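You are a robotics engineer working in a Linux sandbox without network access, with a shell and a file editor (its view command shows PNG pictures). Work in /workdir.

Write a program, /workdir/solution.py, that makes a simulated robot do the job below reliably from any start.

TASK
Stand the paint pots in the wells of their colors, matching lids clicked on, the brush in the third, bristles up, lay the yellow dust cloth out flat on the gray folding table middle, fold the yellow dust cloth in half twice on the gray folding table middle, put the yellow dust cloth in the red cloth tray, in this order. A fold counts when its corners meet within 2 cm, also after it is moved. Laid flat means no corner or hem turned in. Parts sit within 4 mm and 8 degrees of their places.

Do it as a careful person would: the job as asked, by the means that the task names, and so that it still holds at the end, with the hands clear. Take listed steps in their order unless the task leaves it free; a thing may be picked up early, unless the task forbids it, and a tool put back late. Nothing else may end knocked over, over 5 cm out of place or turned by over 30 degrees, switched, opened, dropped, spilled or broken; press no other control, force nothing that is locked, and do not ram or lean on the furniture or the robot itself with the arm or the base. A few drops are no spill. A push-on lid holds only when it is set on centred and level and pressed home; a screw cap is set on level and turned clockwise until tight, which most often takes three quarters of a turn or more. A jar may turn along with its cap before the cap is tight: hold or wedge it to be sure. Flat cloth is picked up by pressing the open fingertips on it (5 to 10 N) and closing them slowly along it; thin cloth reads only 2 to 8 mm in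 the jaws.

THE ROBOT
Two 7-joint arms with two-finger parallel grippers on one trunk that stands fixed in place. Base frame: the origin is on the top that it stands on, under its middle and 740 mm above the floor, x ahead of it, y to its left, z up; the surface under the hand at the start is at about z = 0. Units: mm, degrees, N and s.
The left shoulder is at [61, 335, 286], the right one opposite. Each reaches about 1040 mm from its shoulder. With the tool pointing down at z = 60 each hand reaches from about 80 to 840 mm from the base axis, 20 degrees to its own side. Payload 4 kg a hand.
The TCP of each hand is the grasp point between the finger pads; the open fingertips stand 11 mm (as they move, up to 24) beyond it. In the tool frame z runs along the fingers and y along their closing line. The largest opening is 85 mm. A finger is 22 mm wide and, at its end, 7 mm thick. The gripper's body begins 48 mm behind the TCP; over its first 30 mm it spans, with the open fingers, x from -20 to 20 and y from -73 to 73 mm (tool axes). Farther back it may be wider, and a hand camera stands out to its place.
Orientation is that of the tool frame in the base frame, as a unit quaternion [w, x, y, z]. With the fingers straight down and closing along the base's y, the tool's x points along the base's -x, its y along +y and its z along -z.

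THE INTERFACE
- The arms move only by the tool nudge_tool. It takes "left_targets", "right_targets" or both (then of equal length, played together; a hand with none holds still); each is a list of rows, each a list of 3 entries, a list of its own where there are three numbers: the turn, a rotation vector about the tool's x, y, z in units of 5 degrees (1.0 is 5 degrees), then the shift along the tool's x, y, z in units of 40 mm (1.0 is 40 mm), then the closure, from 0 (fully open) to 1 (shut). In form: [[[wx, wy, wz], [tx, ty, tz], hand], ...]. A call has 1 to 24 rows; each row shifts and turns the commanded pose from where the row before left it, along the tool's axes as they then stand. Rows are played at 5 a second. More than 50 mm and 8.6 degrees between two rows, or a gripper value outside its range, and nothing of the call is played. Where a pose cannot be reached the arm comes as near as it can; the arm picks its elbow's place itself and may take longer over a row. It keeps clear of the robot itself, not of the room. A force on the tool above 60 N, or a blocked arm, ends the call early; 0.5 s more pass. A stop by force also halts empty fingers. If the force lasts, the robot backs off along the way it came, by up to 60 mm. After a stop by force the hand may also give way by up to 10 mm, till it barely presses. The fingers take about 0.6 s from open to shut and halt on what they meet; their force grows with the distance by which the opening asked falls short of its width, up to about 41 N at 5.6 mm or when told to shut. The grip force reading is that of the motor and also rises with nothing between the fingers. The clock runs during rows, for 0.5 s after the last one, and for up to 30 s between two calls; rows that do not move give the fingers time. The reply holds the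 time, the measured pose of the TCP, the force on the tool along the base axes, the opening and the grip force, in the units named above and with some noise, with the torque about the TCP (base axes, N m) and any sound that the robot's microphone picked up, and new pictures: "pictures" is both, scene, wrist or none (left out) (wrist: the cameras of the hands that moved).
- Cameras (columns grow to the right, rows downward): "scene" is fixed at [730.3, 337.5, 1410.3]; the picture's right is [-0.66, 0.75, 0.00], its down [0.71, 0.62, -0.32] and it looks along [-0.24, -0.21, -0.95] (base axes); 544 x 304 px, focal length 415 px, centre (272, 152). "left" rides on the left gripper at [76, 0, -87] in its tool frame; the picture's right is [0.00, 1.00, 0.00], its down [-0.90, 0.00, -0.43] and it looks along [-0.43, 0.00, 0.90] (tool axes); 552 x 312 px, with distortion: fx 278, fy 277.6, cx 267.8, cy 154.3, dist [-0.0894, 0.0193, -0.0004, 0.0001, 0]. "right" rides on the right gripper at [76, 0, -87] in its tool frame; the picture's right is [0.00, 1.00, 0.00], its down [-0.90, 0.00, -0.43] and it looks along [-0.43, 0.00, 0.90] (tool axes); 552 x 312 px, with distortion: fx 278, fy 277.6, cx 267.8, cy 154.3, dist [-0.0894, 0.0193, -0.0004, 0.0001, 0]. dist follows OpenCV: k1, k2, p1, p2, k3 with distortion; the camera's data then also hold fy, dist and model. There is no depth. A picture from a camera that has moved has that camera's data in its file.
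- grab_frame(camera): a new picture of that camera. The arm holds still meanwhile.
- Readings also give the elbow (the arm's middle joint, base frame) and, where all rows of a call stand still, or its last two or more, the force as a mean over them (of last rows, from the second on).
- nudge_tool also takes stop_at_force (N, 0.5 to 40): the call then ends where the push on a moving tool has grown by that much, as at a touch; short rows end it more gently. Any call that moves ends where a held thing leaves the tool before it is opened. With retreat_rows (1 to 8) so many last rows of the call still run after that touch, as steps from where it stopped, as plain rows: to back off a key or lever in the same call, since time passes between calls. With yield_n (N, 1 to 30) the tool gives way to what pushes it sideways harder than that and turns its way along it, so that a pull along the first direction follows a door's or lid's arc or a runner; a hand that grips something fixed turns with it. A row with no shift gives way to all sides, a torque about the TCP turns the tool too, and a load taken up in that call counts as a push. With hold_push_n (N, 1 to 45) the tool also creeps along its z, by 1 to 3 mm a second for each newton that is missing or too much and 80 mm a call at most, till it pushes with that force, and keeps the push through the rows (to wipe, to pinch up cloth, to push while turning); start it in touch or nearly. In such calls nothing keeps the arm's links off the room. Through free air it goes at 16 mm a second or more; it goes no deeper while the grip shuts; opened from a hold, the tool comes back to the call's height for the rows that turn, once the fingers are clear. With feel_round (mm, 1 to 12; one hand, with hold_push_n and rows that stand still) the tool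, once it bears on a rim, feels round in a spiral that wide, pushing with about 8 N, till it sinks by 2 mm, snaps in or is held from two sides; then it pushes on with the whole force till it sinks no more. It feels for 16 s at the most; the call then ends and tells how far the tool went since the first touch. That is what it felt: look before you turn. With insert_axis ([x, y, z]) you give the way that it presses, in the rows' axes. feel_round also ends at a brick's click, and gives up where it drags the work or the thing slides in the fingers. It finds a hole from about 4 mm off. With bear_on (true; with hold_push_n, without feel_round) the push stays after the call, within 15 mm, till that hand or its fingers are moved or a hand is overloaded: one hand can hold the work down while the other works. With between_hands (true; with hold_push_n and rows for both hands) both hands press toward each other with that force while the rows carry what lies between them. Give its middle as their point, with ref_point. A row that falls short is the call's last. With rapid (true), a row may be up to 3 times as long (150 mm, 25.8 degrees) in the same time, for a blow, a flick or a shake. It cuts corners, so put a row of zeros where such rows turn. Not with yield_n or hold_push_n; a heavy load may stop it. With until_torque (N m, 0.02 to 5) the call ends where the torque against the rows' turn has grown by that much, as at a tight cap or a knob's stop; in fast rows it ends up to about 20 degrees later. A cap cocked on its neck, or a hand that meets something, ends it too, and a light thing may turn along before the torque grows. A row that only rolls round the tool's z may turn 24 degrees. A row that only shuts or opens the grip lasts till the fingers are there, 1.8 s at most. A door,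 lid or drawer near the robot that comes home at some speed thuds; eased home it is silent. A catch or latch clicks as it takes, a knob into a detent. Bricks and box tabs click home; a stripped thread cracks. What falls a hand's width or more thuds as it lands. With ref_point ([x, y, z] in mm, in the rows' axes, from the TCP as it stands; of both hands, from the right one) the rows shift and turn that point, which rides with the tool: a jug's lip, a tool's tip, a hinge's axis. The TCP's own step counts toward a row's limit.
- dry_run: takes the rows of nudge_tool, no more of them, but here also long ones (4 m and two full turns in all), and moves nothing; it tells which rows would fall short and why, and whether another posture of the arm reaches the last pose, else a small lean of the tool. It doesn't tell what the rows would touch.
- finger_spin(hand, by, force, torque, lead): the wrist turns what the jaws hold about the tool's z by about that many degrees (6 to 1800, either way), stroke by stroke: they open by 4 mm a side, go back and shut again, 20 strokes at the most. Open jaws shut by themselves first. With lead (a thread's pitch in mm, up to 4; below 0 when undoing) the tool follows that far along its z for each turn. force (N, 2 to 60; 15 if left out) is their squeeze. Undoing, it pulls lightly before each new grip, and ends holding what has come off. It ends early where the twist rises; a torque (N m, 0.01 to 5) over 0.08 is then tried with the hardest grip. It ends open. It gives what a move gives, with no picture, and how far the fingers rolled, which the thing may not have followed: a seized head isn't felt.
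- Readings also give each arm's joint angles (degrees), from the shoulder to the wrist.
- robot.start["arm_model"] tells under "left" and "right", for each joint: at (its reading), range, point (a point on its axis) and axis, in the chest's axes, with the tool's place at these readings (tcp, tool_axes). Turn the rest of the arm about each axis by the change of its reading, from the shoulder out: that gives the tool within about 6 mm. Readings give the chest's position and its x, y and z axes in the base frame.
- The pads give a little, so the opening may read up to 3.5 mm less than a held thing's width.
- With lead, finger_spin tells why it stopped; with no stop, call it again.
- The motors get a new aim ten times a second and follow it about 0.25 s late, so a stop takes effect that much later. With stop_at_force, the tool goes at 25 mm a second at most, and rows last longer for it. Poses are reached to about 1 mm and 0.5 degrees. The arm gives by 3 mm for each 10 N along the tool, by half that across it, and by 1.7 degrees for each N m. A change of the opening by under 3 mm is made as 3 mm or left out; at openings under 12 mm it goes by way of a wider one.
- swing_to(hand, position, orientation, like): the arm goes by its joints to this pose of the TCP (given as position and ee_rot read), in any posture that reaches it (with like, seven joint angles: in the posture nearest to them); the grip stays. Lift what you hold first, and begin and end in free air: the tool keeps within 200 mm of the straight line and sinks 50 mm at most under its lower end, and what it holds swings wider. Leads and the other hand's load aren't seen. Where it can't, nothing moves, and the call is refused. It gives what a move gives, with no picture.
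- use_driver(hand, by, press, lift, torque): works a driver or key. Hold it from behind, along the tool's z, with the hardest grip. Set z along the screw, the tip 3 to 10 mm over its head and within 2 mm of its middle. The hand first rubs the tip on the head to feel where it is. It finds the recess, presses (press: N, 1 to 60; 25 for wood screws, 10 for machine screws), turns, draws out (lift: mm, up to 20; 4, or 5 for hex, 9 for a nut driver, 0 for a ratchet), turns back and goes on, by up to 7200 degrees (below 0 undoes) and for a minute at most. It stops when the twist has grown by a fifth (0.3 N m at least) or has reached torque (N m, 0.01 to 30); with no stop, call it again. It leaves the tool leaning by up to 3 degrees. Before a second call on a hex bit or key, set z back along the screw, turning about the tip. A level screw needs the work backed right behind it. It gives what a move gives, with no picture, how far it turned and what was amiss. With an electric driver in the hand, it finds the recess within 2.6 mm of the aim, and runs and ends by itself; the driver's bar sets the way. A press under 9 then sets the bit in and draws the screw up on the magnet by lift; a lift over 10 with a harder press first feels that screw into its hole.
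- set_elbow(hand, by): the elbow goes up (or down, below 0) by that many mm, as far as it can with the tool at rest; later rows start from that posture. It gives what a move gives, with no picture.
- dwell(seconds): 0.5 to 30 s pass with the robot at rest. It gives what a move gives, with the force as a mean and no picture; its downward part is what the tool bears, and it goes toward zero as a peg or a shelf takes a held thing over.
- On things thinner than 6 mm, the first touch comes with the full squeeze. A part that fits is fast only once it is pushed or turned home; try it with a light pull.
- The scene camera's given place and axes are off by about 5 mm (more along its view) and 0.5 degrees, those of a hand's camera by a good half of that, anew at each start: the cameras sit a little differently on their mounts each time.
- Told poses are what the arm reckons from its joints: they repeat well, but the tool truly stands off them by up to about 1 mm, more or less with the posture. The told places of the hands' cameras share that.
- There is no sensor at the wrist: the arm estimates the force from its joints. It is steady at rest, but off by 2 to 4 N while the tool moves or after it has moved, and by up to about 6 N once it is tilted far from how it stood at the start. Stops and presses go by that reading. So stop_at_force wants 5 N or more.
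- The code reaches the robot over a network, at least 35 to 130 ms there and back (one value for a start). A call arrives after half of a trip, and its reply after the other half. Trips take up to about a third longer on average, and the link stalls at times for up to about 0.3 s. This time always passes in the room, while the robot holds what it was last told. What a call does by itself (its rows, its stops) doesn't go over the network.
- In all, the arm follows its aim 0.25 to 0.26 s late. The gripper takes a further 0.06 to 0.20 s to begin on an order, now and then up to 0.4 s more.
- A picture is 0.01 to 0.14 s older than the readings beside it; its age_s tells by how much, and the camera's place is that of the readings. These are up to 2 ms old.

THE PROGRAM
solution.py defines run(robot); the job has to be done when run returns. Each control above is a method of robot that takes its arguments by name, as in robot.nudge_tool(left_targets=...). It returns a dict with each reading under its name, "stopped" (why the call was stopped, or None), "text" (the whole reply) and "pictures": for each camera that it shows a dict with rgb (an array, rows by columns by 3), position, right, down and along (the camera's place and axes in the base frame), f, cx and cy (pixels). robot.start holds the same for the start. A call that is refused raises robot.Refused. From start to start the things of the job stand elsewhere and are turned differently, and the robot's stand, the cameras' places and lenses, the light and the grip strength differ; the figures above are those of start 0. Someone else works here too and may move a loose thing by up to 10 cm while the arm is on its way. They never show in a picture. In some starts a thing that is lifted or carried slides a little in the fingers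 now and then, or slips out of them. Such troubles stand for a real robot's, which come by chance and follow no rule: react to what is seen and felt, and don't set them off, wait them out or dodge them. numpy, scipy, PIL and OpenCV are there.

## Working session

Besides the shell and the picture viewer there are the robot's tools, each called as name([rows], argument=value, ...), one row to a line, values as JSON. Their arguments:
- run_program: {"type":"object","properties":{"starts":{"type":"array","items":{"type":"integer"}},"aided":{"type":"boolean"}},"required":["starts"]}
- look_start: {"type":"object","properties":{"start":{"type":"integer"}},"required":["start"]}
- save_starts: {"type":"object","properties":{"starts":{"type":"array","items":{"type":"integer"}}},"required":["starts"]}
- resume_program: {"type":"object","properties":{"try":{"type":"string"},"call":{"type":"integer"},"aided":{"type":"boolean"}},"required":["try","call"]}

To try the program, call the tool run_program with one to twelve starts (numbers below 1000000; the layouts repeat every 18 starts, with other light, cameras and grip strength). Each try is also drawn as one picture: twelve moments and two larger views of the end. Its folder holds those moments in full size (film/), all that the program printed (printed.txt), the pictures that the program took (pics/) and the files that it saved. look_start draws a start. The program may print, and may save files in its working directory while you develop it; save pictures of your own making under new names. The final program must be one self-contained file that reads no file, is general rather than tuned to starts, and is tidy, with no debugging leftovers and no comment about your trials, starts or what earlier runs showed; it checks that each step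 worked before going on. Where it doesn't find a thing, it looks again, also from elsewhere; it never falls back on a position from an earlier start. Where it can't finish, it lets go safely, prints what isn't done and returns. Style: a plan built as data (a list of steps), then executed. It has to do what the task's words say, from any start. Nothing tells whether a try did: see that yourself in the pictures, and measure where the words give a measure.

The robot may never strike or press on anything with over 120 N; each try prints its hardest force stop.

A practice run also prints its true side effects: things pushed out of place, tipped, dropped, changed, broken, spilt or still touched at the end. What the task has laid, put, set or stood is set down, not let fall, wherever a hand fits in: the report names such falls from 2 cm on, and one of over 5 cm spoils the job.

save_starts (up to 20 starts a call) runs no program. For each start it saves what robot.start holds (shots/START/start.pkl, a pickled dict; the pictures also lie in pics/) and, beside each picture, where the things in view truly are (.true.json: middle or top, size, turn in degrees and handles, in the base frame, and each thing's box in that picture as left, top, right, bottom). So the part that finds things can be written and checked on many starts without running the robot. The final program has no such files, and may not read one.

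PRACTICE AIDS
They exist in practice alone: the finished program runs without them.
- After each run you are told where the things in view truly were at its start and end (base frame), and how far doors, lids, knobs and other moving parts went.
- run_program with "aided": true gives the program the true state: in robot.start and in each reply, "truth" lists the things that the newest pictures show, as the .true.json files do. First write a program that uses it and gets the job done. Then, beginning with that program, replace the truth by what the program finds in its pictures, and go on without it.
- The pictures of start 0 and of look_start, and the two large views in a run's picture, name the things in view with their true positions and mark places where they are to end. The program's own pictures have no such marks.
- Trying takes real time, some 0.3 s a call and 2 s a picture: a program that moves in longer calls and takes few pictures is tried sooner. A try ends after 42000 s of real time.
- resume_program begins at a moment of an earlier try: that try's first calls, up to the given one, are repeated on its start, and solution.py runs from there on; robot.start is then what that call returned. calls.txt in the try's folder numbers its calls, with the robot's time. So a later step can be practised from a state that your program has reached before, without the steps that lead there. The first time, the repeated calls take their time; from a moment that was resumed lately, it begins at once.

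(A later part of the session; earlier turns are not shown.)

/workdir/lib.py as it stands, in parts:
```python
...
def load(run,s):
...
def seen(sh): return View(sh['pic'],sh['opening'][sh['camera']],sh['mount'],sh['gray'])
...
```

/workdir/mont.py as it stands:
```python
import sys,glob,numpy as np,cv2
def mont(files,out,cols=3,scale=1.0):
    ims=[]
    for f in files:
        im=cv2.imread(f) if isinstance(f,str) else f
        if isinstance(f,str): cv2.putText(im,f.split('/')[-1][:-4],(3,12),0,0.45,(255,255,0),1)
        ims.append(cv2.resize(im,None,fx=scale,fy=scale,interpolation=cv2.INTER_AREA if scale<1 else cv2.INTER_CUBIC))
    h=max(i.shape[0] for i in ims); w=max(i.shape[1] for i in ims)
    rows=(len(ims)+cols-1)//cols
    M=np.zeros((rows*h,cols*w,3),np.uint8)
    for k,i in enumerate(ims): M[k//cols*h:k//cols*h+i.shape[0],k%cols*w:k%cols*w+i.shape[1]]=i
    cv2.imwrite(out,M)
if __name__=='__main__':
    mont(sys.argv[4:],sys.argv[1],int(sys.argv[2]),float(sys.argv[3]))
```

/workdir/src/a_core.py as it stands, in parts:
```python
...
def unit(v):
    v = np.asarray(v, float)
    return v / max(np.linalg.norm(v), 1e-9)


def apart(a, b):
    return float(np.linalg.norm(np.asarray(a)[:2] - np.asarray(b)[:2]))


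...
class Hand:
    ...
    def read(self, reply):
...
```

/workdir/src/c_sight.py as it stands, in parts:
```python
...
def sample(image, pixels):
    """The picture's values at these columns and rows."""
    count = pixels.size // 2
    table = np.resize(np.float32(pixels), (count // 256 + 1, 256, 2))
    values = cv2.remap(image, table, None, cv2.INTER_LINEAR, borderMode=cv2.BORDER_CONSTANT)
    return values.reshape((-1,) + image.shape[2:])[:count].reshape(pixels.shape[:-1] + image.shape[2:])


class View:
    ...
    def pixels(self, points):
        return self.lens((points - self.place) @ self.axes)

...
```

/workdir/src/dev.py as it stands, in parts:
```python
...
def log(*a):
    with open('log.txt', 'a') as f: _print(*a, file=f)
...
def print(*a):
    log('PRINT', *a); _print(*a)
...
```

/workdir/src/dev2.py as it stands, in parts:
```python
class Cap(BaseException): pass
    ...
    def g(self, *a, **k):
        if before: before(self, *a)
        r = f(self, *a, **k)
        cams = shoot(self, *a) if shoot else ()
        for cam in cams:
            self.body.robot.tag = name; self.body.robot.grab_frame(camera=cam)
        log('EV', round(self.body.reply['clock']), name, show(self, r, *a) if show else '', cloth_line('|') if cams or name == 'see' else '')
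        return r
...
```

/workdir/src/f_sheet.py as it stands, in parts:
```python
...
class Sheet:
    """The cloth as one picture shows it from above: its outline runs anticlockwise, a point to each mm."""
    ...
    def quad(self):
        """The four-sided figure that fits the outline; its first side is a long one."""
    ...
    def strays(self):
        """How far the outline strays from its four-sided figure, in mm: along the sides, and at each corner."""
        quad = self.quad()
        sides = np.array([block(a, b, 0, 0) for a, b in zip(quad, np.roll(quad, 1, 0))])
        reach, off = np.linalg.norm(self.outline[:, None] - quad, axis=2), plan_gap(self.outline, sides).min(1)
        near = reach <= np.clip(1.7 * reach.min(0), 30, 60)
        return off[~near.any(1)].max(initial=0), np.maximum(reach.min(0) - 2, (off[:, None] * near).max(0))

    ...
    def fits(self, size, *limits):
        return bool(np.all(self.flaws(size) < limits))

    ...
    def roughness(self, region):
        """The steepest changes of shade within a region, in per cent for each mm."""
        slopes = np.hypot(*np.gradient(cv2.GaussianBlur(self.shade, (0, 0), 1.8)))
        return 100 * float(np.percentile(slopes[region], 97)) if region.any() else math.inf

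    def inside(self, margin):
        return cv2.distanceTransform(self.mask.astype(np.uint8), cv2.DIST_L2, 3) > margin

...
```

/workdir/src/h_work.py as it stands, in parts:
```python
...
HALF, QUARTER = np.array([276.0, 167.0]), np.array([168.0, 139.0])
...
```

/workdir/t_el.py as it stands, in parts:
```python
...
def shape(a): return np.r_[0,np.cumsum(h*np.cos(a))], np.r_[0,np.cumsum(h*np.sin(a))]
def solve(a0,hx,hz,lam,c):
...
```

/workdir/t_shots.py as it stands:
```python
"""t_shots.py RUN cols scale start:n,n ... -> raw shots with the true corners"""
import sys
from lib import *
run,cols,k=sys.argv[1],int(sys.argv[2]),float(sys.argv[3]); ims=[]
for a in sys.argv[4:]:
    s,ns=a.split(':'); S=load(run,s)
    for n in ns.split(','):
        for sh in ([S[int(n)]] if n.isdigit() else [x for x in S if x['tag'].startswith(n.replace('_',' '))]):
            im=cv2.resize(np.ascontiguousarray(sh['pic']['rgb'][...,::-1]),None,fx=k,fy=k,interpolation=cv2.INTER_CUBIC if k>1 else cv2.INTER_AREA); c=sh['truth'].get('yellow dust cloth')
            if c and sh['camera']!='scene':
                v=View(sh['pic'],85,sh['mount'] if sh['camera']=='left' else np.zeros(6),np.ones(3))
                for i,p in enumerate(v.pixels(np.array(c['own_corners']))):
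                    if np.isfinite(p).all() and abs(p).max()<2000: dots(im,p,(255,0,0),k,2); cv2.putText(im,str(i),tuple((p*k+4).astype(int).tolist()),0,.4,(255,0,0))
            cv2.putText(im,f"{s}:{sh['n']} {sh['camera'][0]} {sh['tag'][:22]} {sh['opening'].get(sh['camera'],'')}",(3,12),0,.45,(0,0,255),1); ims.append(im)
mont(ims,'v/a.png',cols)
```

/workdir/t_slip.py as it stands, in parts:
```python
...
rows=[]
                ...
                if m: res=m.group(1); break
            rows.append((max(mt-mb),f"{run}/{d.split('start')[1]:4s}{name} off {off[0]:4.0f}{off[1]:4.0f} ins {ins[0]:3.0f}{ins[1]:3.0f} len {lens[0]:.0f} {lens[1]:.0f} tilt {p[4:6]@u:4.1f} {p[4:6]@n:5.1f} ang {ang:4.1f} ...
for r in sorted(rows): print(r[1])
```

View /workdir/v/a.png

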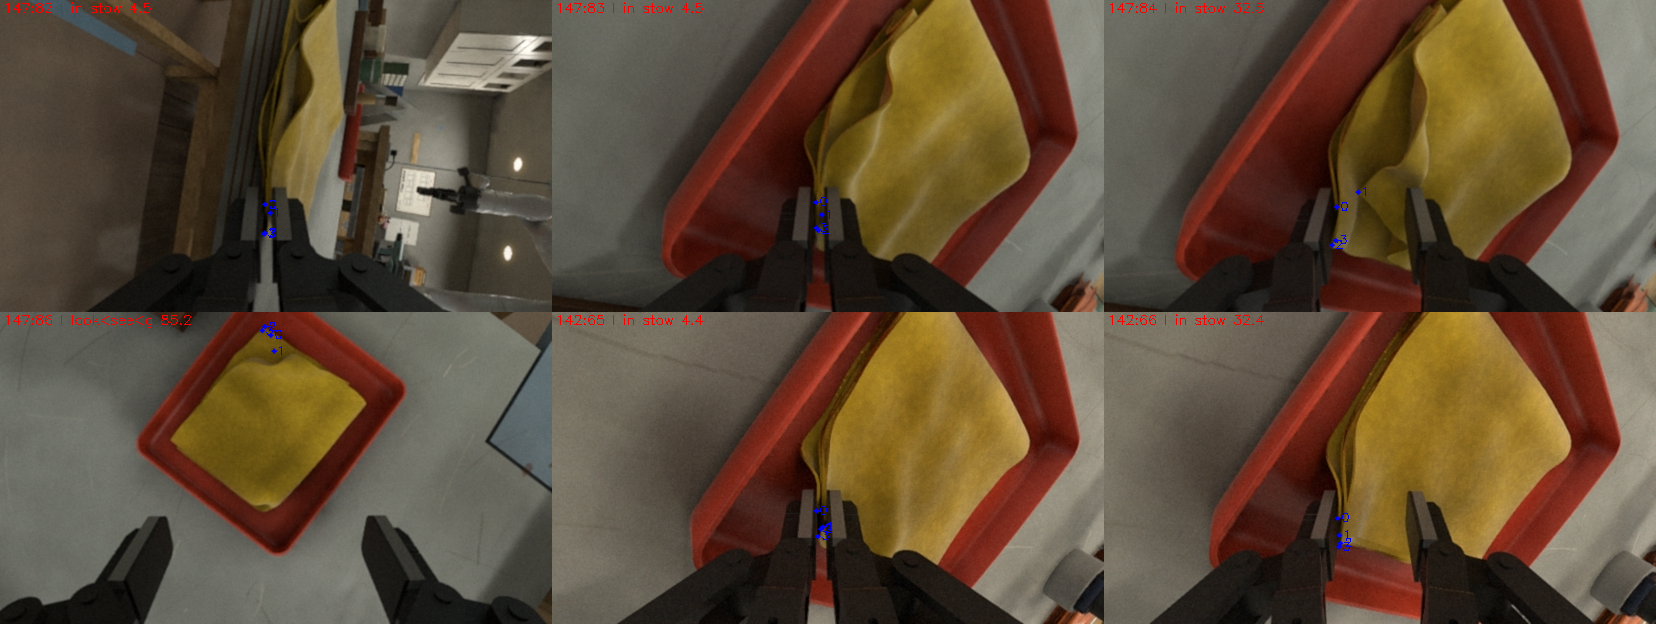

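```bash
cd /workdir && cat lib.py | head -70; cat > t_q.py <<'E'
import re,glob,sys,pickle
from lib import *
items=[]
for run in ('028','030','031'):
  for d in sorted(glob.glob(f'runs/{run}_start*')):
    s=d.split('start')[1]
    L=[l for l in open(d+'/log.txt').read().split('\n') if l.startswith(('EV','PRINT'))]
    want=[]
    for i,l in enumerate(L):
        m=re.search(r' see .*\| n(\d+) .*SPREAD (\d+)',l)
        if m and (' glide ' in L[i-1] or 'EV stow' in L[i-1]): want.append((int(m[1]),int(m[2]),'stow' in L[i-1]))
    if not want: continue
    S=load(run,s)
    for n,sp,tray in want:
        sh=S[n]; C=np.array(sh['truth']['yellow dust cloth']['own_corners'])
        items.append((sp,f'{s}:{n}',tray,sh))
pickle.dump(items,open('quarters.pk','wb')); print(len(items))
E
python3 t_q.py
```

```text
import glob,pickle,numpy as np,cv2
from mont import mont
exec(''.join(open(f).read() for f in sorted(glob.glob('/workdir/src/[a-z]_*.py'))))
np.set_printoptions(precision=2,suppress=True,linewidth=200)
STARTS=(12,28,48,46,84,64,120,138,156,174,192,210)
def shots(run,s): return pickle.load(open(f'/workdir/runs/{run}_start{s}/shots.pkl','rb'))
def gray_of(S):
    sh=S[0]; v=View(sh['pic'],85,np.zeros(6),np.ones(3)); g,_,ok=v.plan(0,(500,340),140,5); return np.median(sample(v.rgb,v.pixels(np.dstack([g,0*g[...,0]])))[ok],0)
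def view_of(sh,gray,mount=np.zeros(6)): return View(sh['pic'],sh['opening'][sh['camera']],mount,gray)
def canvas(v,k=2,gain=110): return cv2.resize(np.clip(v.light[...,::-1]*gain,0,255).astype('u1'),None,fx=k,fy=k,interpolation=cv2.INTER_CUBIC)
def dots(im,px,col=(255,0,0),k=2,r=1):
    for p in np.reshape(px,(-1,2)): cv2.circle(im,tuple(np.round(((p+.5)*k-.5)*16).astype(int).tolist()),r*16,col,-1,cv2.LINE_AA,4)
def all_parts(): return [Pot('green paint pot','green'),Pot('cream paint pot','cream'),Lid('green pot lid','green'),Lid('cream pot lid','cream'),Brush('stubby touch-up brush','handle')]
def layout(n):
    import json; T={}
    for f in glob.glob(f'/workdir/shots/{n%18}/**/*.true.json',recursive=True):
        d=json.load(open(f)); d=d if isinstance(d,list) else d.get('things',d)
        for t in d: T[t['name']]=t
    return T
def sheet_img(sh,label='',half=230,res=1.15,C=None,extra=None):
    c=sh.centre; g=np.arange(-half,half,res); X,Y=np.meshgrid(c[0]-g,c[1]-g,indexing='ij'); v=sh.view
    im=np.clip(sample(v.light,v.pixels(np.dstack([X,Y,0*X+2])))[...,::-1]*140,0,255).astype('u1').copy()
    to=lambda p:(int(round((c[1]-p[1]+half)/res)),int(round((c[0]-p[0]+half)/res)))
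    for p in sh.outline[::5]: cv2.circle(im,to(p),0,(0,0,255),-1)
    for k,p in enumerate(C if C is not None else []): cv2.circle(im,to(p),2,(255,0,0),-1); cv2.putText(im,str(k),to(np.array(p[:2])+(-12,0)),0,.4,(255,255,255))
    cv2.putText(im,label,(3,12),0,.45,(255,255,0),1)
    return im,to
def load(run,s):
    out=[]
    with open(f'/workdir/runs/{run}_start{s}/shots.pk','rb') as f:
        while True:
            try: out.append(pickle.load(f))
            except EOFError: break
    for sh in out:
        if sh['gray'] is None and len(out)>1: sh['gray']=out[1]['gray']
    return out
def seen(sh): return View(sh['pic'],sh['opening'][sh['camera']],sh['mount'],sh['gray'])
def starts_of(run): return sorted(int(d.split('start')[1]) for d in glob.glob(f'/workdir/runs/{run}_start*') if d.split('start')[1].isdigit())
42
```

```bash
cd /workdir && cat > t_q2.py <<'E'
import pickle,sys
from lib import *
items=sorted(pickle.load(open('quarters.pk','rb')),key=lambda t:t[0]); ims=[]
for sp,name,tray,sh in items:
    v=seen(sh); C=np.array(sh['truth']['yellow dust cloth']['own_corners'])
    z=Sheet(v,C.mean(0)[:2],z=7 if tray else 3); q=z.quad(); k=np.argmin(np.linalg.norm(q-C.mean(0)[:2],axis=1))
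    a,b=q[k-1]-q[k],q[(k+1)%4]-q[k]
    if np.linalg.norm(a)>np.linalg.norm(b): a,b=b,a
    a,b=unit(a),unit(b); g=np.arange(-12,100,0.5)
    P=q[k]+g[:,None,None]*b+g[None,:,None]*a
    im=sample(v.light,v.pixels(np.dstack([P,np.full(P.shape[:2],8.0 if tray else 4.0)])))
    im=np.clip(im[...,::-1]/np.median(im[60:200,60:200,0])*170,0,255).astype('u1').copy()
    for c in C:
        u=np.linalg.solve(np.c_[a,b],c[:2]-q[k]); cv2.circle(im,tuple(((u+12)*2).round().astype(int).tolist()),2,(255,0,0),-1)
    region=z.inside(5)&(np.linalg.norm(z.grid-q[k],axis=2)<60)
    cv2.putText(im,f"{name}{'T' if tray else ''} {sp} r{z.roughness(region):.1f}",(30,215),0,.5,(0,0,255),1); ims.append(im)
mont(ims,'v/a.png',7)
E
python3 t_q2.py
```

```text
(no output)
```

View /workdir/v/a.png

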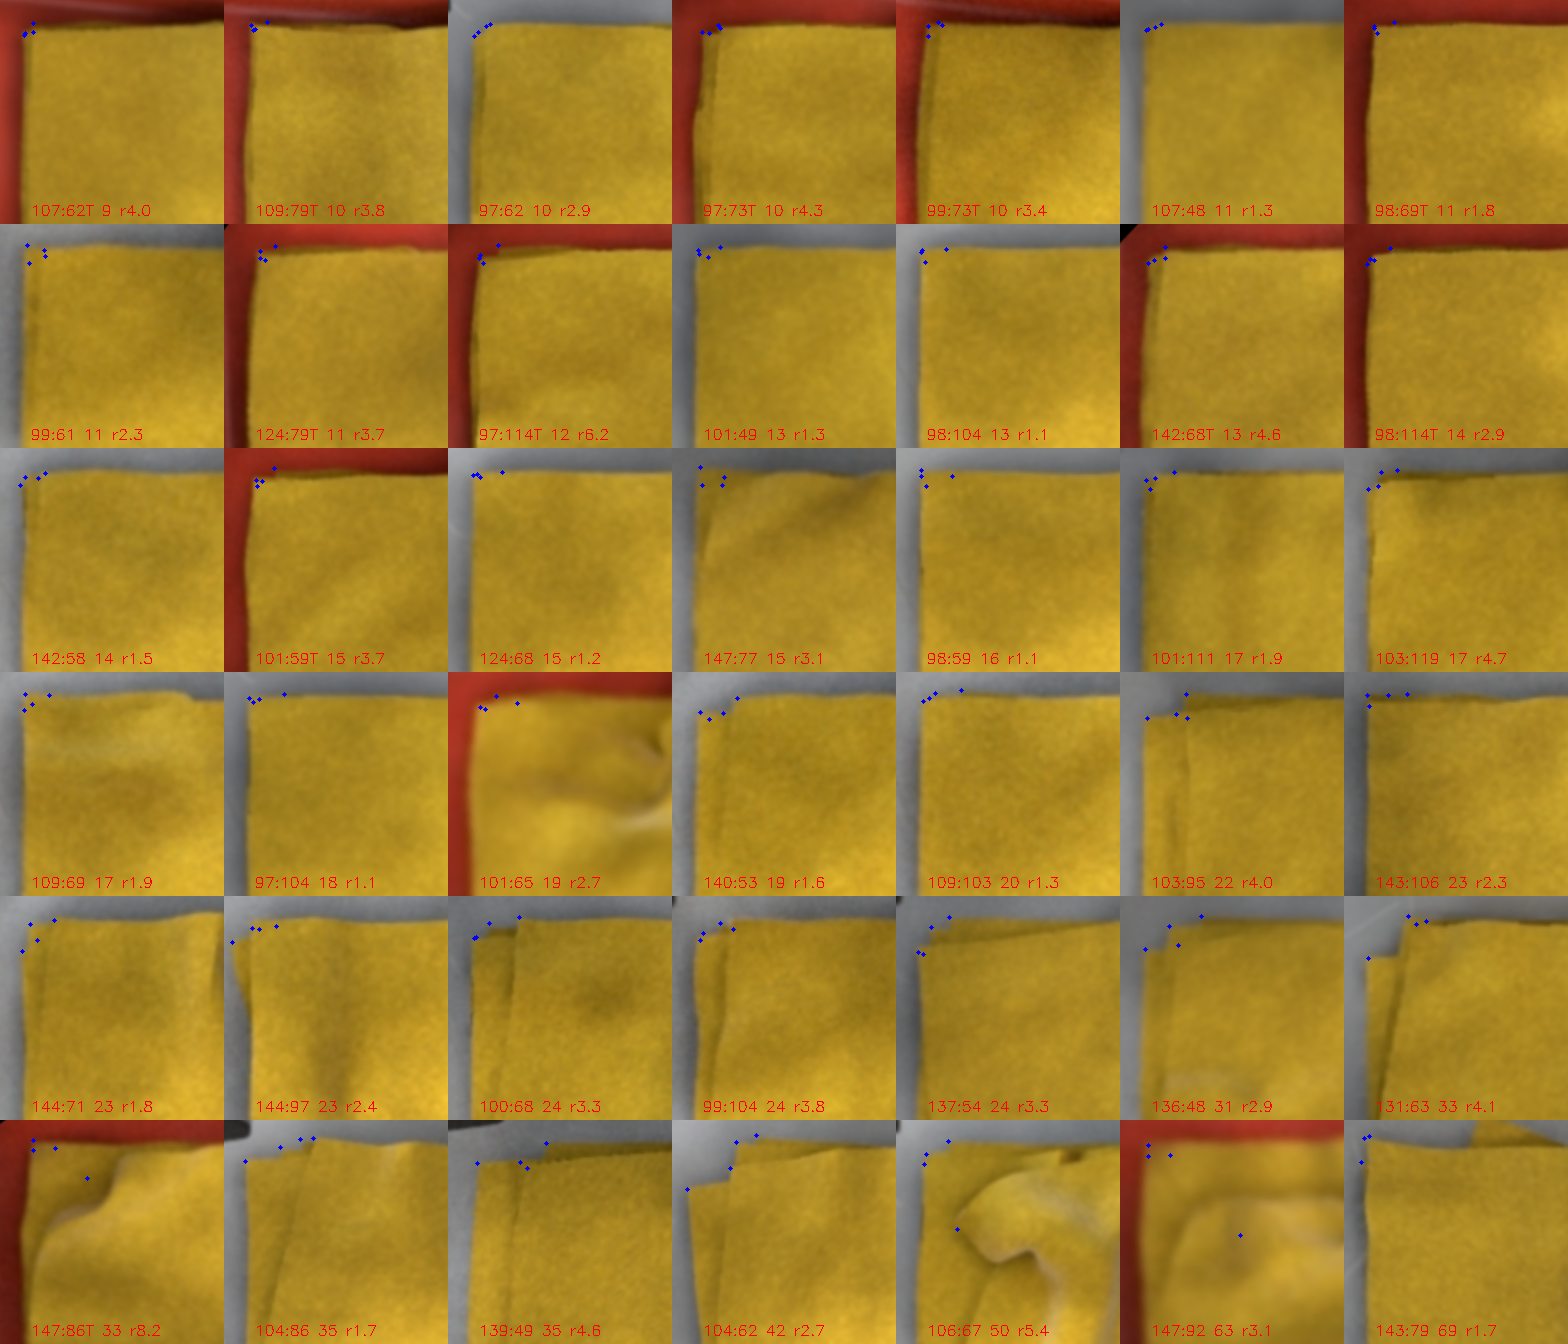

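```bash
cd /workdir && cat > t_q3.py <<'E'
import pickle,sys
from lib import *
items=sorted(pickle.load(open('quarters.pk','rb')),key=lambda t:t[0])
for sp,name,tray,sh in items:
    v=seen(sh); C=np.array(sh['truth']['yellow dust cloth']['own_corners'])
    z=Sheet(v,C.mean(0)[:2],z=7 if tray else 3); q=z.quad(); k=np.argmin(np.linalg.norm(q-C.mean(0)[:2],axis=1))
    out=[]
    for sig in (1.3,1.8):
      slopes=100*np.hypot(*np.gradient(cv2.GaussianBlur(z.shade,(0,0),sig)))
      for m,R in ((11,60),(14,60),(14,45)):
        region=z.inside(m)&(np.linalg.norm(z.grid-q[k],axis=2)<R)
        out.append(np.percentile(slopes[region],98))
    a,b=apart(q[k],q[k-1]),apart(q[k],q[(k+1)%4]); a2,b2=apart(q[(k+1)%4],q[(k+2)%4]),apart(q[k-1],q[(k+2)%4])
    if a>b: a,b,a2,b2=b,a,b2,a2
    w,c=z.strays()
    print(f"{name+('T' if tray else ''):9s} {sp:2d} r",' '.join(f'{x:.1f}' for x in out),f'| short {a:.0f} {a2:.0f} long {b:.0f} {b2:.0f} w {w:.1f} stack {c[k]:.1f} other {np.delete(c,k).max():.1f}', 'PASS' if z.fits(QUARTER,*((12,12,8,16) if tray else (10,8,6,9.5))) else '')
E
python3 t_q3.py
```

```text
107:62T    9 r 1.2 1.2 1.1 0.9 1.0 0.9 | short 137 139 long 167 172 w 2.0 stack 3.0 other 12.4 PASS
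109:79T   10 r 1.8 1.8 1.7 1.4 1.5 1.3 | short 131 142 long 165 170 w 2.2 stack 2.0 other 4.4 PASS
97:62     10 r 1.5 1.5 1.2 1.1 1.1 0.9 | short 144 145 long 169 168 w 1.2 stack 4.5 other 5.8 PASS
97:73T    10 r 1.6 1.4 1.3 1.3 1.1 0.9 | short 141 138 long 166 171 w 2.5 stack 5.6 other 2.7 PASS
99:73T    10 r 1.4 1.4 1.5 1.1 1.0 1.1 | short 135 143 long 162 175 w 2.8 stack 3.7 other 5.7 PASS
107:48    11 r 1.2 1.1 1.1 1.0 1.0 1.0 | short 142 135 long 166 172 w 2.5 stack 2.3 other 7.4 PASS
98:69T    11 r 1.6 1.7 1.3 1.4 1.4 0.9 | short 142 144 long 163 171 w 1.1 stack 3.5 other 1.4 PASS
99:61     11 r 1.5 1.5 1.2 1.2 1.2 0.9 | short 142 144 long 172 168 w 1.5 stack 1.3 other 6.0 PASS
124:79T   11 r 1.5 1.6 1.4 1.2 1.2 1.1 | short 131 141 long 168 168 w 2.6 stack 4.9 other 5.6 PASS
97:114T   12 r 1.5 1.4 1.4 1.2 1.1 1.0 | short 145 140 long 168 170 w 1.1 stack 5.8 other 3.1 PASS
101:49    13 r 1.6 1.6 1.2 1.4 1.4 0.9 | short 139 137 long 166 171 w 1.3 stack 1.9 other 8.7 PASS
98:104    13 r 1.4 1.4 1.4 1.1 1.1 1.1 | short 143 141 long 168 168 w 1.2 stack 1.7 other 5.3 PASS
142:68T   13 r 1.4 1.4 1.3 1.1 1.1 1.1 | short 141 140 long 166 169 w 1.8 stack 4.8 other 3.5 PASS
98:114T   14 r 1.5 1.4 1.2 1.1 1.1 0.8 | short 144 140 long 170 171 w 1.3 stack 3.8 other 2.4 PASS
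142:58    14 r 1.5 1.5 1.2 1.2 1.2 1.0 | short 145 143 long 167 169 w 1.4 stack 3.2 other 2.2 PASS
101:59T   15 r 1.5 1.5 1.7 1.2 1.2 1.3 | short 142 134 long 167 172 w 2.9 stack 3.8 other 9.4 PASS
124:68    15 r 1.5 1.5 1.6 1.2 1.2 1.3 | short 133 143 long 167 172 w 4.1 stack 2.2 other 8.5 PASS
147:77    15 r 2.0 2.1 2.2 1.8 1.8 1.9 | short 142 143 long 172 169 w 2.5 stack 1.7 other 8.3 PASS
98:59     16 r 1.5 1.4 1.4 1.1 1.1 1.1 | short 143 138 long 170 166 w 1.5 stack 1.8 other 5.1 PASS
101:111   17 r 1.7 1.8 1.7 1.5 1.5 1.4 | short 146 140 long 173 170 w 1.2 stack 3.9 other 2.1 PASS
103:119   17 r 2.2 2.2 2.3 2.0 1.9 2.1 | short 148 131 long 173 163 w 1.9 stack 4.8 other 6.5 
109:69    17 r 2.5 2.6 1.8 2.3 2.3 1.5 | short 139 143 long 168 164 w 2.6 stack 1.4 other 3.0 PASS
97:104    18 r 1.3 1.3 1.1 1.0 1.0 0.9 | short 144 143 long 166 170 w 0.9 stack 2.1 other 2.5 PASS
101:65    19 r 1.8 1.8 1.6 1.6 1.7 1.4 | short 134 137 long 169 165 w 3.7 stack 5.9 other 11.5 
140:53    19 r 1.9 1.8 2.0 1.5 1.5 1.6 | short 148 140 long 177 167 w 2.1 stack 8.8 other 9.0 
109:103   20 r 1.6 1.6 1.5 1.3 1.2 1.2 | short 137 141 long 167 169 w 6.6 stack 2.6 other 4.6 
103:95    22 r 3.0 3.1 3.6 2.2 2.3 2.7 | short 152 139 long 176 164 w 1.2 stack 10.2 other 7.9 
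143:106   23 r 2.0 2.0 2.2 1.7 1.7 1.8 | short 137 140 long 167 169 w 3.3 stack 0.9 other 2.5 PASS
144:71    23 r 1.9 1.7 1.3 1.5 1.3 1.0 | short 143 136 long 179 163 w 4.0 stack 4.1 other 10.8 
144:97    23 r 1.8 1.8 1.7 1.5 1.4 1.3 | short 144 133 long 164 173 w 4.8 stack 7.4 other 11.6 
100:68    24 r 5.0 5.3 6.2 3.8 4.1 4.6 | short 147 132 long 171 161 w 3.0 stack 8.3 other 11.2 
99:104    24 r 5.2 5.1 5.2 4.2 4.1 4.2 | short 146 139 long 169 172 w 3.0 stack 7.2 other 8.6 PASS
137:54    24 r 3.2 1.6 1.8 2.9 1.4 1.7 | short 144 136 long 182 163 w 2.1 stack 7.6 other 11.9 
136:48    31 r 2.5 2.4 2.7 2.1 2.0 2.1 | short 161 127 long 169 164 w 3.1 stack 13.2 other 5.7 
131:63    33 r 6.2 6.1 5.1 4.9 5.0 3.9 | short 155 139 long 165 174 w 0.8 stack 16.9 other 5.0 
147:86T   33 r 11.2 11.8 6.3 9.7 10.2 5.9 | short 147 138 long 164 170 w 2.1 stack 4.7 other 6.2 PASS
104:86    35 r 2.2 2.3 1.8 1.8 1.8 1.5 | short 161 140 long 165 172 w 2.5 stack 7.4 other 2.5 
139:49    35 r 3.5 3.5 3.9 2.9 2.8 3.1 | short 167 140 long 177 170 w 7.9 stack 10.2 other 10.1 
104:62    42 r 2.6 2.6 2.0 2.0 2.0 1.7 | short 159 129 long 174 172 w 6.7 stack 19.4 other 7.2 
106:67    50 r 7.6 7.9 8.1 6.2 6.3 6.5 | short 146 143 long 167 161 w 4.8 stack 5.9 other 5.1 PASS
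147:92    63 r 4.2 4.4 3.6 3.7 3.8 3.2 | short 142 142 long 168 167 w 4.4 stack 4.1 other 14.2 
143:79    69 r 1.9 2.0 2.0 1.7 1.7 1.6 | short 133 139 long 166 182 w 14.7 stack 1.8 other 5.2 
```

```bash
cd /workdir && python3 - <<'E'
import re
s=open('t_slip.py').read()
s=s.replace("rows.append((max(mt-mb),f\"{run}/{d.split('start')[1]:4s}{name} off","W=next(L[k] for k in range(i,len(L)) if L[k].startswith('EV') and ' wings ' in L[k]).split()[3]; W=np.array(eval(W.replace('nan','np.nan')),float)\n            rows.append((max(mt-mb),f\"{run}/{d.split('start')[1]:4s} diff {np.diff(W[:,:,0]).ravel()} most {(W[:,:,1]-W[:,:,0]).ravel()} mean {W[:,:,0].mean(1)} ins {ins[0]:.0f} top {mt} slip {mt-mb} {l.split('F2 ')[1].split(']')[0]}] {res}\")); continue\n            rows.append((max(mt-mb),f\"{run}/{d.split('start')[1]:4s}{name} off")
exec(s)
E
```

```text
028/100  diff [nan  0.] most [ 1. nan  0.  1.] mean [nan 97.] ins 37 top [40. 46.] slip [-1. -4.] [12.5  3.6] REJ
031/143  diff [ 1. -1.] most [2. 1. 0. 1.] mean [98. 96.] ins 26 top [34. 44.] slip [-1. -1.] [5.5 6.5] 23
028/97   diff [-2. -1.] most [2. 0. 1. 2.] mean [101. 100.] ins 15 top [49. 29.] slip [-0. -1.] [4.3 4.7] 18
030/130  diff [ 7. -2.] most [2. 1. 0. 1.] mean [100.  98.] ins 19 top [49. 28.] slip [-0. -0.] [4.9 3.6] 
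028/100  diff [-2.  2.] most [1. 1. 1. 1.] mean [99. 97.] ins 37 top [48. 28.] slip [ 0. -3.] [3.9 3.6] REJ
028/103  diff [-4. -4.] most [2. 1. 0. 2.] mean [97. 98.] ins 38 top [50. 33.] slip [0. 0.] [4.4 3.2] 17
028/99   diff [nan  0.] most [ 2. nan  1.  0.] mean [nan 99.] ins 14 top [50. 45.] slip [ 0. -1.] [4.9 3.4] 11
030/124  diff [-4. -1.] most [2. 0. 0. 1.] mean [94. 98.] ins 16 top [46. 32.] slip [0. 0.] [4.1 3.5] 15
030/123  diff [10.  3.] most [4. 0. 1. 0.] mean [ 98. 100.] ins 13 top [47. 31.] slip [-3.  0.] [4.3 6.5] REJ
030/131  diff [-5.  0.] most [1. 2. 1. 2.] mean [94. 99.] ins 14 top [49. 39.] slip [1. 1.] [6.7 3.8] 33
030/136  diff [-1. -3.] most [1. 1. 1. 1.] mean [100.  98.] ins 19 top [48. 28.] slip [ 1. -0.] [6.4 2.8] REJ
028/107  diff [nan -4.] most [ 2. nan  1.  1.] mean [nan 97.] ins 35 top [49. 43.] slip [ 1. -2.] [4.3 4.3] 11
030/135  diff [nan  1.] most [ 1. nan  0.  1.] mean [ nan 100.] ins 15 top [52. 43.] slip [0. 1.] [6.1 4.5] REJ
028/109  diff [-1.  0.] most [2. 7. 0. 1.] mean [102.  98.] ins 38 top [33. 50.] slip [-3.  1.] [4.5 3.5] 17
028/103  diff [nan nan] most [ 0. nan  1. nan] mean [nan nan] ins 39 top [52. 43.] slip [1. 1.] [8.1 3.2] 22
031/142  diff [nan  0.] most [ 1. nan  1.  1.] mean [nan 97.] ins 36 top [52. 43.] slip [ 1. -3.] [4.4 5.2] 14
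030/125  diff [-3.  4.] most [1. 1. 0. 1.] mean [96. 98.] ins 19 top [30. 45.] slip [-2.  1.] [4.8 3.9] REJ
028/100  diff [nan nan] most [nan nan  1. nan] mean [nan nan] ins 36 top [43. 57.] slip [ 1. -0.] [4.4 3.9] 24
028/98   diff [1. 3.] most [1. 1. 1. 1.] mean [100.  98.] ins 37 top [47. 30.] slip [0. 1.] [4.3 4. ] 13
028/109  diff [4. 3.] most [2. 2. 1. 2.] mean [103.  98.] ins 37 top [29. 51.] slip [1. 1.] [4.8 3.5] 20
031/145  diff [-1.  4.] most [0. 0. 0. 1.] mean [98. 99.] ins 36 top [48. 35.] slip [0. 2.] [3.2 4.4] REJ
030/137  diff [  1. -13.] most [1. 1. 1. 3.] mean [100. 102.] ins 18 top [52. 27.] slip [ 2. -2.] [4.7 2.9] REJ
028/104  diff [ -4. -10.] most [3. 1. 2. 2.] mean [ 99. 104.] ins 17 top [28. 53.] slip [1. 2.] [3.6 2.8] REJ
028/101  diff [-1.  1.] most [0. 1. 1. 0.] mean [102.  98.] ins 14 top [46. 33.] slip [ 2. -2.] [4.8 3.7] 13
031/147  diff [-2.  3.] most [1. 2. 1. 1.] mean [93. 96.] ins 40 top [47. 39.] slip [ 3. -1.] [4.5 3.2] 15
030/136  diff [-9. -2.] most [0. 1. 2. 1.] mean [98. 98.] ins 16 top [43. 35.] slip [1. 3.] [4.4 6. ] 31
028/103  diff [-2.  1.] most [2. 1. 0. 2.] mean [96. 98.] ins 37 top [51. 35.] slip [ 3. -1.] [3.9 6.4] REJ
028/98   diff [3. 2.] most [2. 2. 1. 1.] mean [98. 97.] ins 38 top [53. 32.] slip [ 3. -2.] [4.3 3.7] 16
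028/97   diff [-13.   1.] most [1. 0. 2. 0.] mean [ 98. 100.] ins 20 top [51. 43.] slip [3. 1.] [4.7 5.3] 10
028/104  diff [nan nan] most [nan nan  2. nan] mean [nan nan] ins 23 top [26. 53.] slip [ 5. -1.] [4.4 3.6] 42
028/106  diff [-3. nan] most [ 3.  1.  0. nan] mean [92. nan] ins 15 top [36. 45.] slip [5. 2.] [4.4 4. ] 50
030/137  diff [ 0. nan] most [ 2.  1.  3. nan] mean [100.  nan] ins 18 top [48. 30.] slip [ 5. -0.] [4.7 3.6] 24
028/99   diff [-5. -2.] most [0. 2. 0. 2.] mean [ 98. 100.] ins 18 top [47. 41.] slip [-0.  5.] [5.7 3.4] 24
030/139  diff [-13.  nan] most [ 0.  1.  2. nan] mean [100.  nan] ins 14 top [44. 30.] slip [ 7. -1.] [4.  3.2] 35
030/128  diff [-9.  2.] most [1. 0. 1. 0.] mean [100.  96.] ins 13 top [34. 43.] slip [-1.  7.] [4.1 4.3] REJ
030/125  diff [-1.  6.] most [1. 1. 1. 1.] mean [ 96. 100.] ins 17 top [40. 45.] slip [7. 1.] [5.3 3.6] REJ
028/101  diff [ 2. -1.] most [1. 1. 5. 0.] mean [103. 100.] ins 15 top [48. 40.] slip [7. 0.] [4.8 6. ] 17
028/100  diff [-3.  6.] most [2. 1. 0. 2.] mean [98. 98.] ins 36 top [44. 48.] slip [7. 2.] [3.9 3.9] REJ
028/106  diff [8. 0.] most [2. 1. 0. 4.] mean [98. 98.] ins 14 top [31. 50.] slip [8. 4.] [4.4 4. ] REJ
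031/148  diff [-1. -1.] most [0. 1. 8. 2.] mean [102. 100.] ins 36 top [51. 31.] slip [10.  1.] [3.2 3.6] REJ
031/140  diff [-9.  2.] most [2. 1. 1. 1.] mean [98. 97.] ins 36 top [49. 48.] slip [-1. 11.] [4.  3.5] 19
031/143  diff [-7. -5.] most [1. 2. 9. 1.] mean [100. 100.] ins 38 top [49. 31.] slip [12.  1.] [3.6 4. ] REJ
031/144  diff [nan -5.] most [ 2. nan  0.  0.] mean [nan 94.] ins 36 top [48. 62.] slip [ 2. 12.] [4.  4.3] 23
028/109  diff [10.  2.] most [1. 4. 1. 5.] mean [108.  99.] ins 35 top [50. 30.] slip [-1. 13.] [3.2 3.5] REJ
028/104  diff [-8. -1.] most [1. 0. 0. 3.] mean [95. 98.] ins 17 top [47. 47.] slip [13. -1.] [4.8 3.6] 35
031/144  diff [-7. -7.] most [0. 2. 9. 1.] mean [102. 104.] ins 37 top [47. 33.] slip [13. -0.] [4.3 3.3] 23
031/148  diff [-6. -4.] most [3. 1. 6. 2.] mean [103.  99.] ins 35 top [48. 29.] slip [16. -1.] [3.2 3.6] REJ
028/109  diff [ 0. nan] most [ 1.  2. nan nan] mean [95. nan] ins 36 top [62. 28.] slip [18. -0.] [3.5 3.5] REJ
028/108  diff [ -3. -12.] most [1. 0. 0. 4.] mean [ 96. 100.] ins 15 top [45. 61.] slip [ 3. 21.] [4.  2.9] REJ
031/143  diff [1. 1.] most [3. 3. 8. 1.] mean [98. 94.] ins 38 top [34. 69.] slip [-1. 22.] [5.1 3.6] 69
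```

```bash
cd /workdir && grep -n -A34 "SHOT 46 " runs/032_start168/log.txt | cut -c1-200; python3 t_shots.py 032 3 1.0 168:45,46,47,48,52,53
```

```text
444:SHOT 46 look<see<g CLOTH [[421, 181, 1], [251, -34, 14], [129, 80, 4], [319, 276, 3]] open 0.74 top 17.0
445-EV 380 see [275,254,274,228] w3.0 c7.7 | n46 open 0.74 top 17 z [1,14,4,3] 03:139 12:167 01:274 23:273 02:309 13:318
446-[387.6] go<travel<press rows 11 real 17  
447-     l 396.1 188.3 155.1 46.6 -0.2 0.4 40.0 | err -0.1 0.2 0.8 -0.3 | F -0.5 -0.1 0.9 | T -0.07 0.07 -0.04 | q 17 20 -7 114 4 46 -73
448-     r 241.5 -8.2 153.3 46.4 -0.3 -0.4 40.0 | err 0.2 -0.4 -1.0 -0.4 | F -1.0 -2.3 0.0 | T 0.17 0.38 -0.06 | q 64 20 5 114 -2 47 -11
449-[389.5] play_out<_outed<press rows 3 real 9  
450-     r 240.5 -8.2 37.8 46.5 -0.3 -0.2 40.0 | err -0.8 -0.4 -0.5 -0.3 | F -0.5 -1.3 -0.7 | T 0.13 0.25 -0.15 | q 63 34 3 121 -4 25 -10
451-     l 395.3 190.0 38.1 46.6 -0.2 0.4 40.3 | err -0.9 1.9 -0.2 -0.3 | F -0.6 2.6 -0.2 | T -0.40 -0.22 -0.04 | q 20 34 -4 122 6 25 -76
452-[390.5] play_out<_outed<press rows 2 real 7  
453-     r 241.5 -7.4 25.2 47.0 0.2 -0.2 40.0 | err 0.2 0.4 -0.1 0.2 | F -1.1 -2.2 -1.1 | T 0.09 0.34 -0.02 | q 63 36 3 121 -4 23 -10
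454-     l 396.1 188.2 25.2 47.2 0.0 -0.1 40.0 | err -0.1 0.1 -0.1 0.3 | F -0.4 -0.5 1.6 | T 0.00 0.15 -0.17 | q 20 36 -4 122 6 22 -76
455-[391.9] bear_down<press<pinch rows 4 real 13 {'hold_push_n': 9} 
456-     r 241.5 -7.9 24.3 46.9 0.1 0.0 40.3 | err 1.1 1.5 -1.0 0.1 | F -0.6 -0.6 7.9 | T 0.16 0.39 -0.06 | q 62 36 2 121 -4 22 -10
457-     l 396.3 188.6 24.5 47.1 0.2 -0.2 40.3 | err 1.7 -0.2 -0.8 0.3 | F -0.9 -2.1 7.6 | T -0.11 0.24 -0.12 | q 20 36 -4 122 6 22 -76
458-[394.0] slide_jaws<pinch<g rows 2 real 24 {'hold_push_n': 9} 
459-     r 241.0 -8.1 26.1 47.1 0.0 0.0 1.2 | err -0.5 -0.2 2.8 0.2 | F -1.6 -0.1 6.4 | T 0.01 0.26 -0.06 | q 62 36 2 121 -4 23 -10
460-     l 396.1 188.0 26.2 46.8 -0.0 0.1 0.9 | err -0.2 -0.6 2.6 -0.4 | F 1.8 -2.1 8.7 | T 0.26 0.03 -0.10 | q 20 36 -4 122 6 22 -75
461-[395.2] play_out<_outed<rise_to rows 3 real 15  
462-     r 240.8 -10.0 48.3 47.0 -0.1 -0.4 1.2 | err -0.2 -1.9 -1.7 -0.1 | F -0.3 -1.3 -0.6 | T 0.06 0.19 0.03 | q 63 33 3 121 -3 27 -10
463-     l 394.6 188.7 50.4 46.9 -0.3 0.1 0.3 | err -1.5 0.7 0.4 0.2 | F 1.2 0.0 -0.6 | T 0.05 -0.15 -0.03 | q 19 32 -4 121 5 27 -75
464-SHOT 47 pinch CLOTH [[403, 193, 1], [242, -27, 15], [138, 67, 7], [326, 266, 3]] open 0.64 top 31.0
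465-SHOT 48 pinch CLOTH [[403, 193, 1], [242, -28, 15], [138, 67, 7], [326, 266, 3]] open 0.64 top 31.0
466-EV 395 pinch [1.2 0.3] rl o40 1@28 0@26 span 243 cost 9 at [230  90] c-45 | n48 open 0.64 top 31 z [1,15,7,3] 03:106 12:141 01:274 23:274 02:293 13:306
467-[396.4] play_out<_outed<rise_to rows 2 real 10  
468-     r 240.7 -9.3 27.6 47.0 -0.1 -0.4 1.2 | err -0.1 0.7 -0.4 0.0 | F -0.7 -1.4 1.7 | T -0.01 0.24 -0.12 | q 62 36 2 121 -4 24 -10
469-     l 394.7 188.8 27.6 46.8 -0.3 0.2 0.3 | err 0.1 0.1 -0.4 -0.2 | F 0.8 1.0 2.8 | T -0.02 -0.21 -0.11 | q 20 36 -4 122 6 23 -75
470-[397.8] bear_down<put_back<g rows 4 real 20 {'hold_push_n': 7} 
471-     r 240.4 -10.4 26.0 47.0 -0.0 -0.3 1.2 | err 0.3 0.8 -2.0 -0.0 | F 0.8 -1.3 5.5 | T 0.10 0.27 -0.11 | q 62 36 2 122 -4 23 -10
472-     l 393.9 189.0 26.4 46.9 -0.3 0.1 0.3 | err 0.6 -0.2 -1.6 0.0 | F -0.4 1.8 7.2 | T -0.22 -0.18 -0.10 | q 20 36 -4 122 6 22 -75
473-[399.6] slide_jaws<put_back<g rows 3 real 28 {'hold_push_n': 7} 
474-     r 239.6 -10.7 24.0 47.0 -0.3 -0.4 41.9 | err -0.8 -0.3 0.8 0.0 | F -1.0 -2.1 6.4 | T 0.21 0.33 -0.04 | q 62 36 2 121 -4 23 -10
475-     l 393.7 189.1 23.8 46.8 -0.3 0.0 42.8 | err -0.2 0.1 0.7 -0.2 | F 0.5 0.6 3.9 | T -0.02 -0.19 -0.14 | q 20 36 -4 122 6 22 -75
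476-[400.7] play_out<_outed<rise_to rows 2 real 12  
477-     r 240.2 -11.4 57.4 47.0 -0.1 -0.6 41.9 | err 0.6 -0.7 0.4 -0.0 | F 0.1 -2.4 -0.5 | T 0.21 0.19 0.04 | q 63 32 3 120 -3 29 -10
478-     l 392.7 189.2 56.0 46.8 -0.0 0.1 42.5 | err -1.0 0.1 -1.0 -0.0 | F 0.3 1.3 0.1 | T -0.11 -0.17 -0.11 | q 20 32 -4 121 5 27 -74
```

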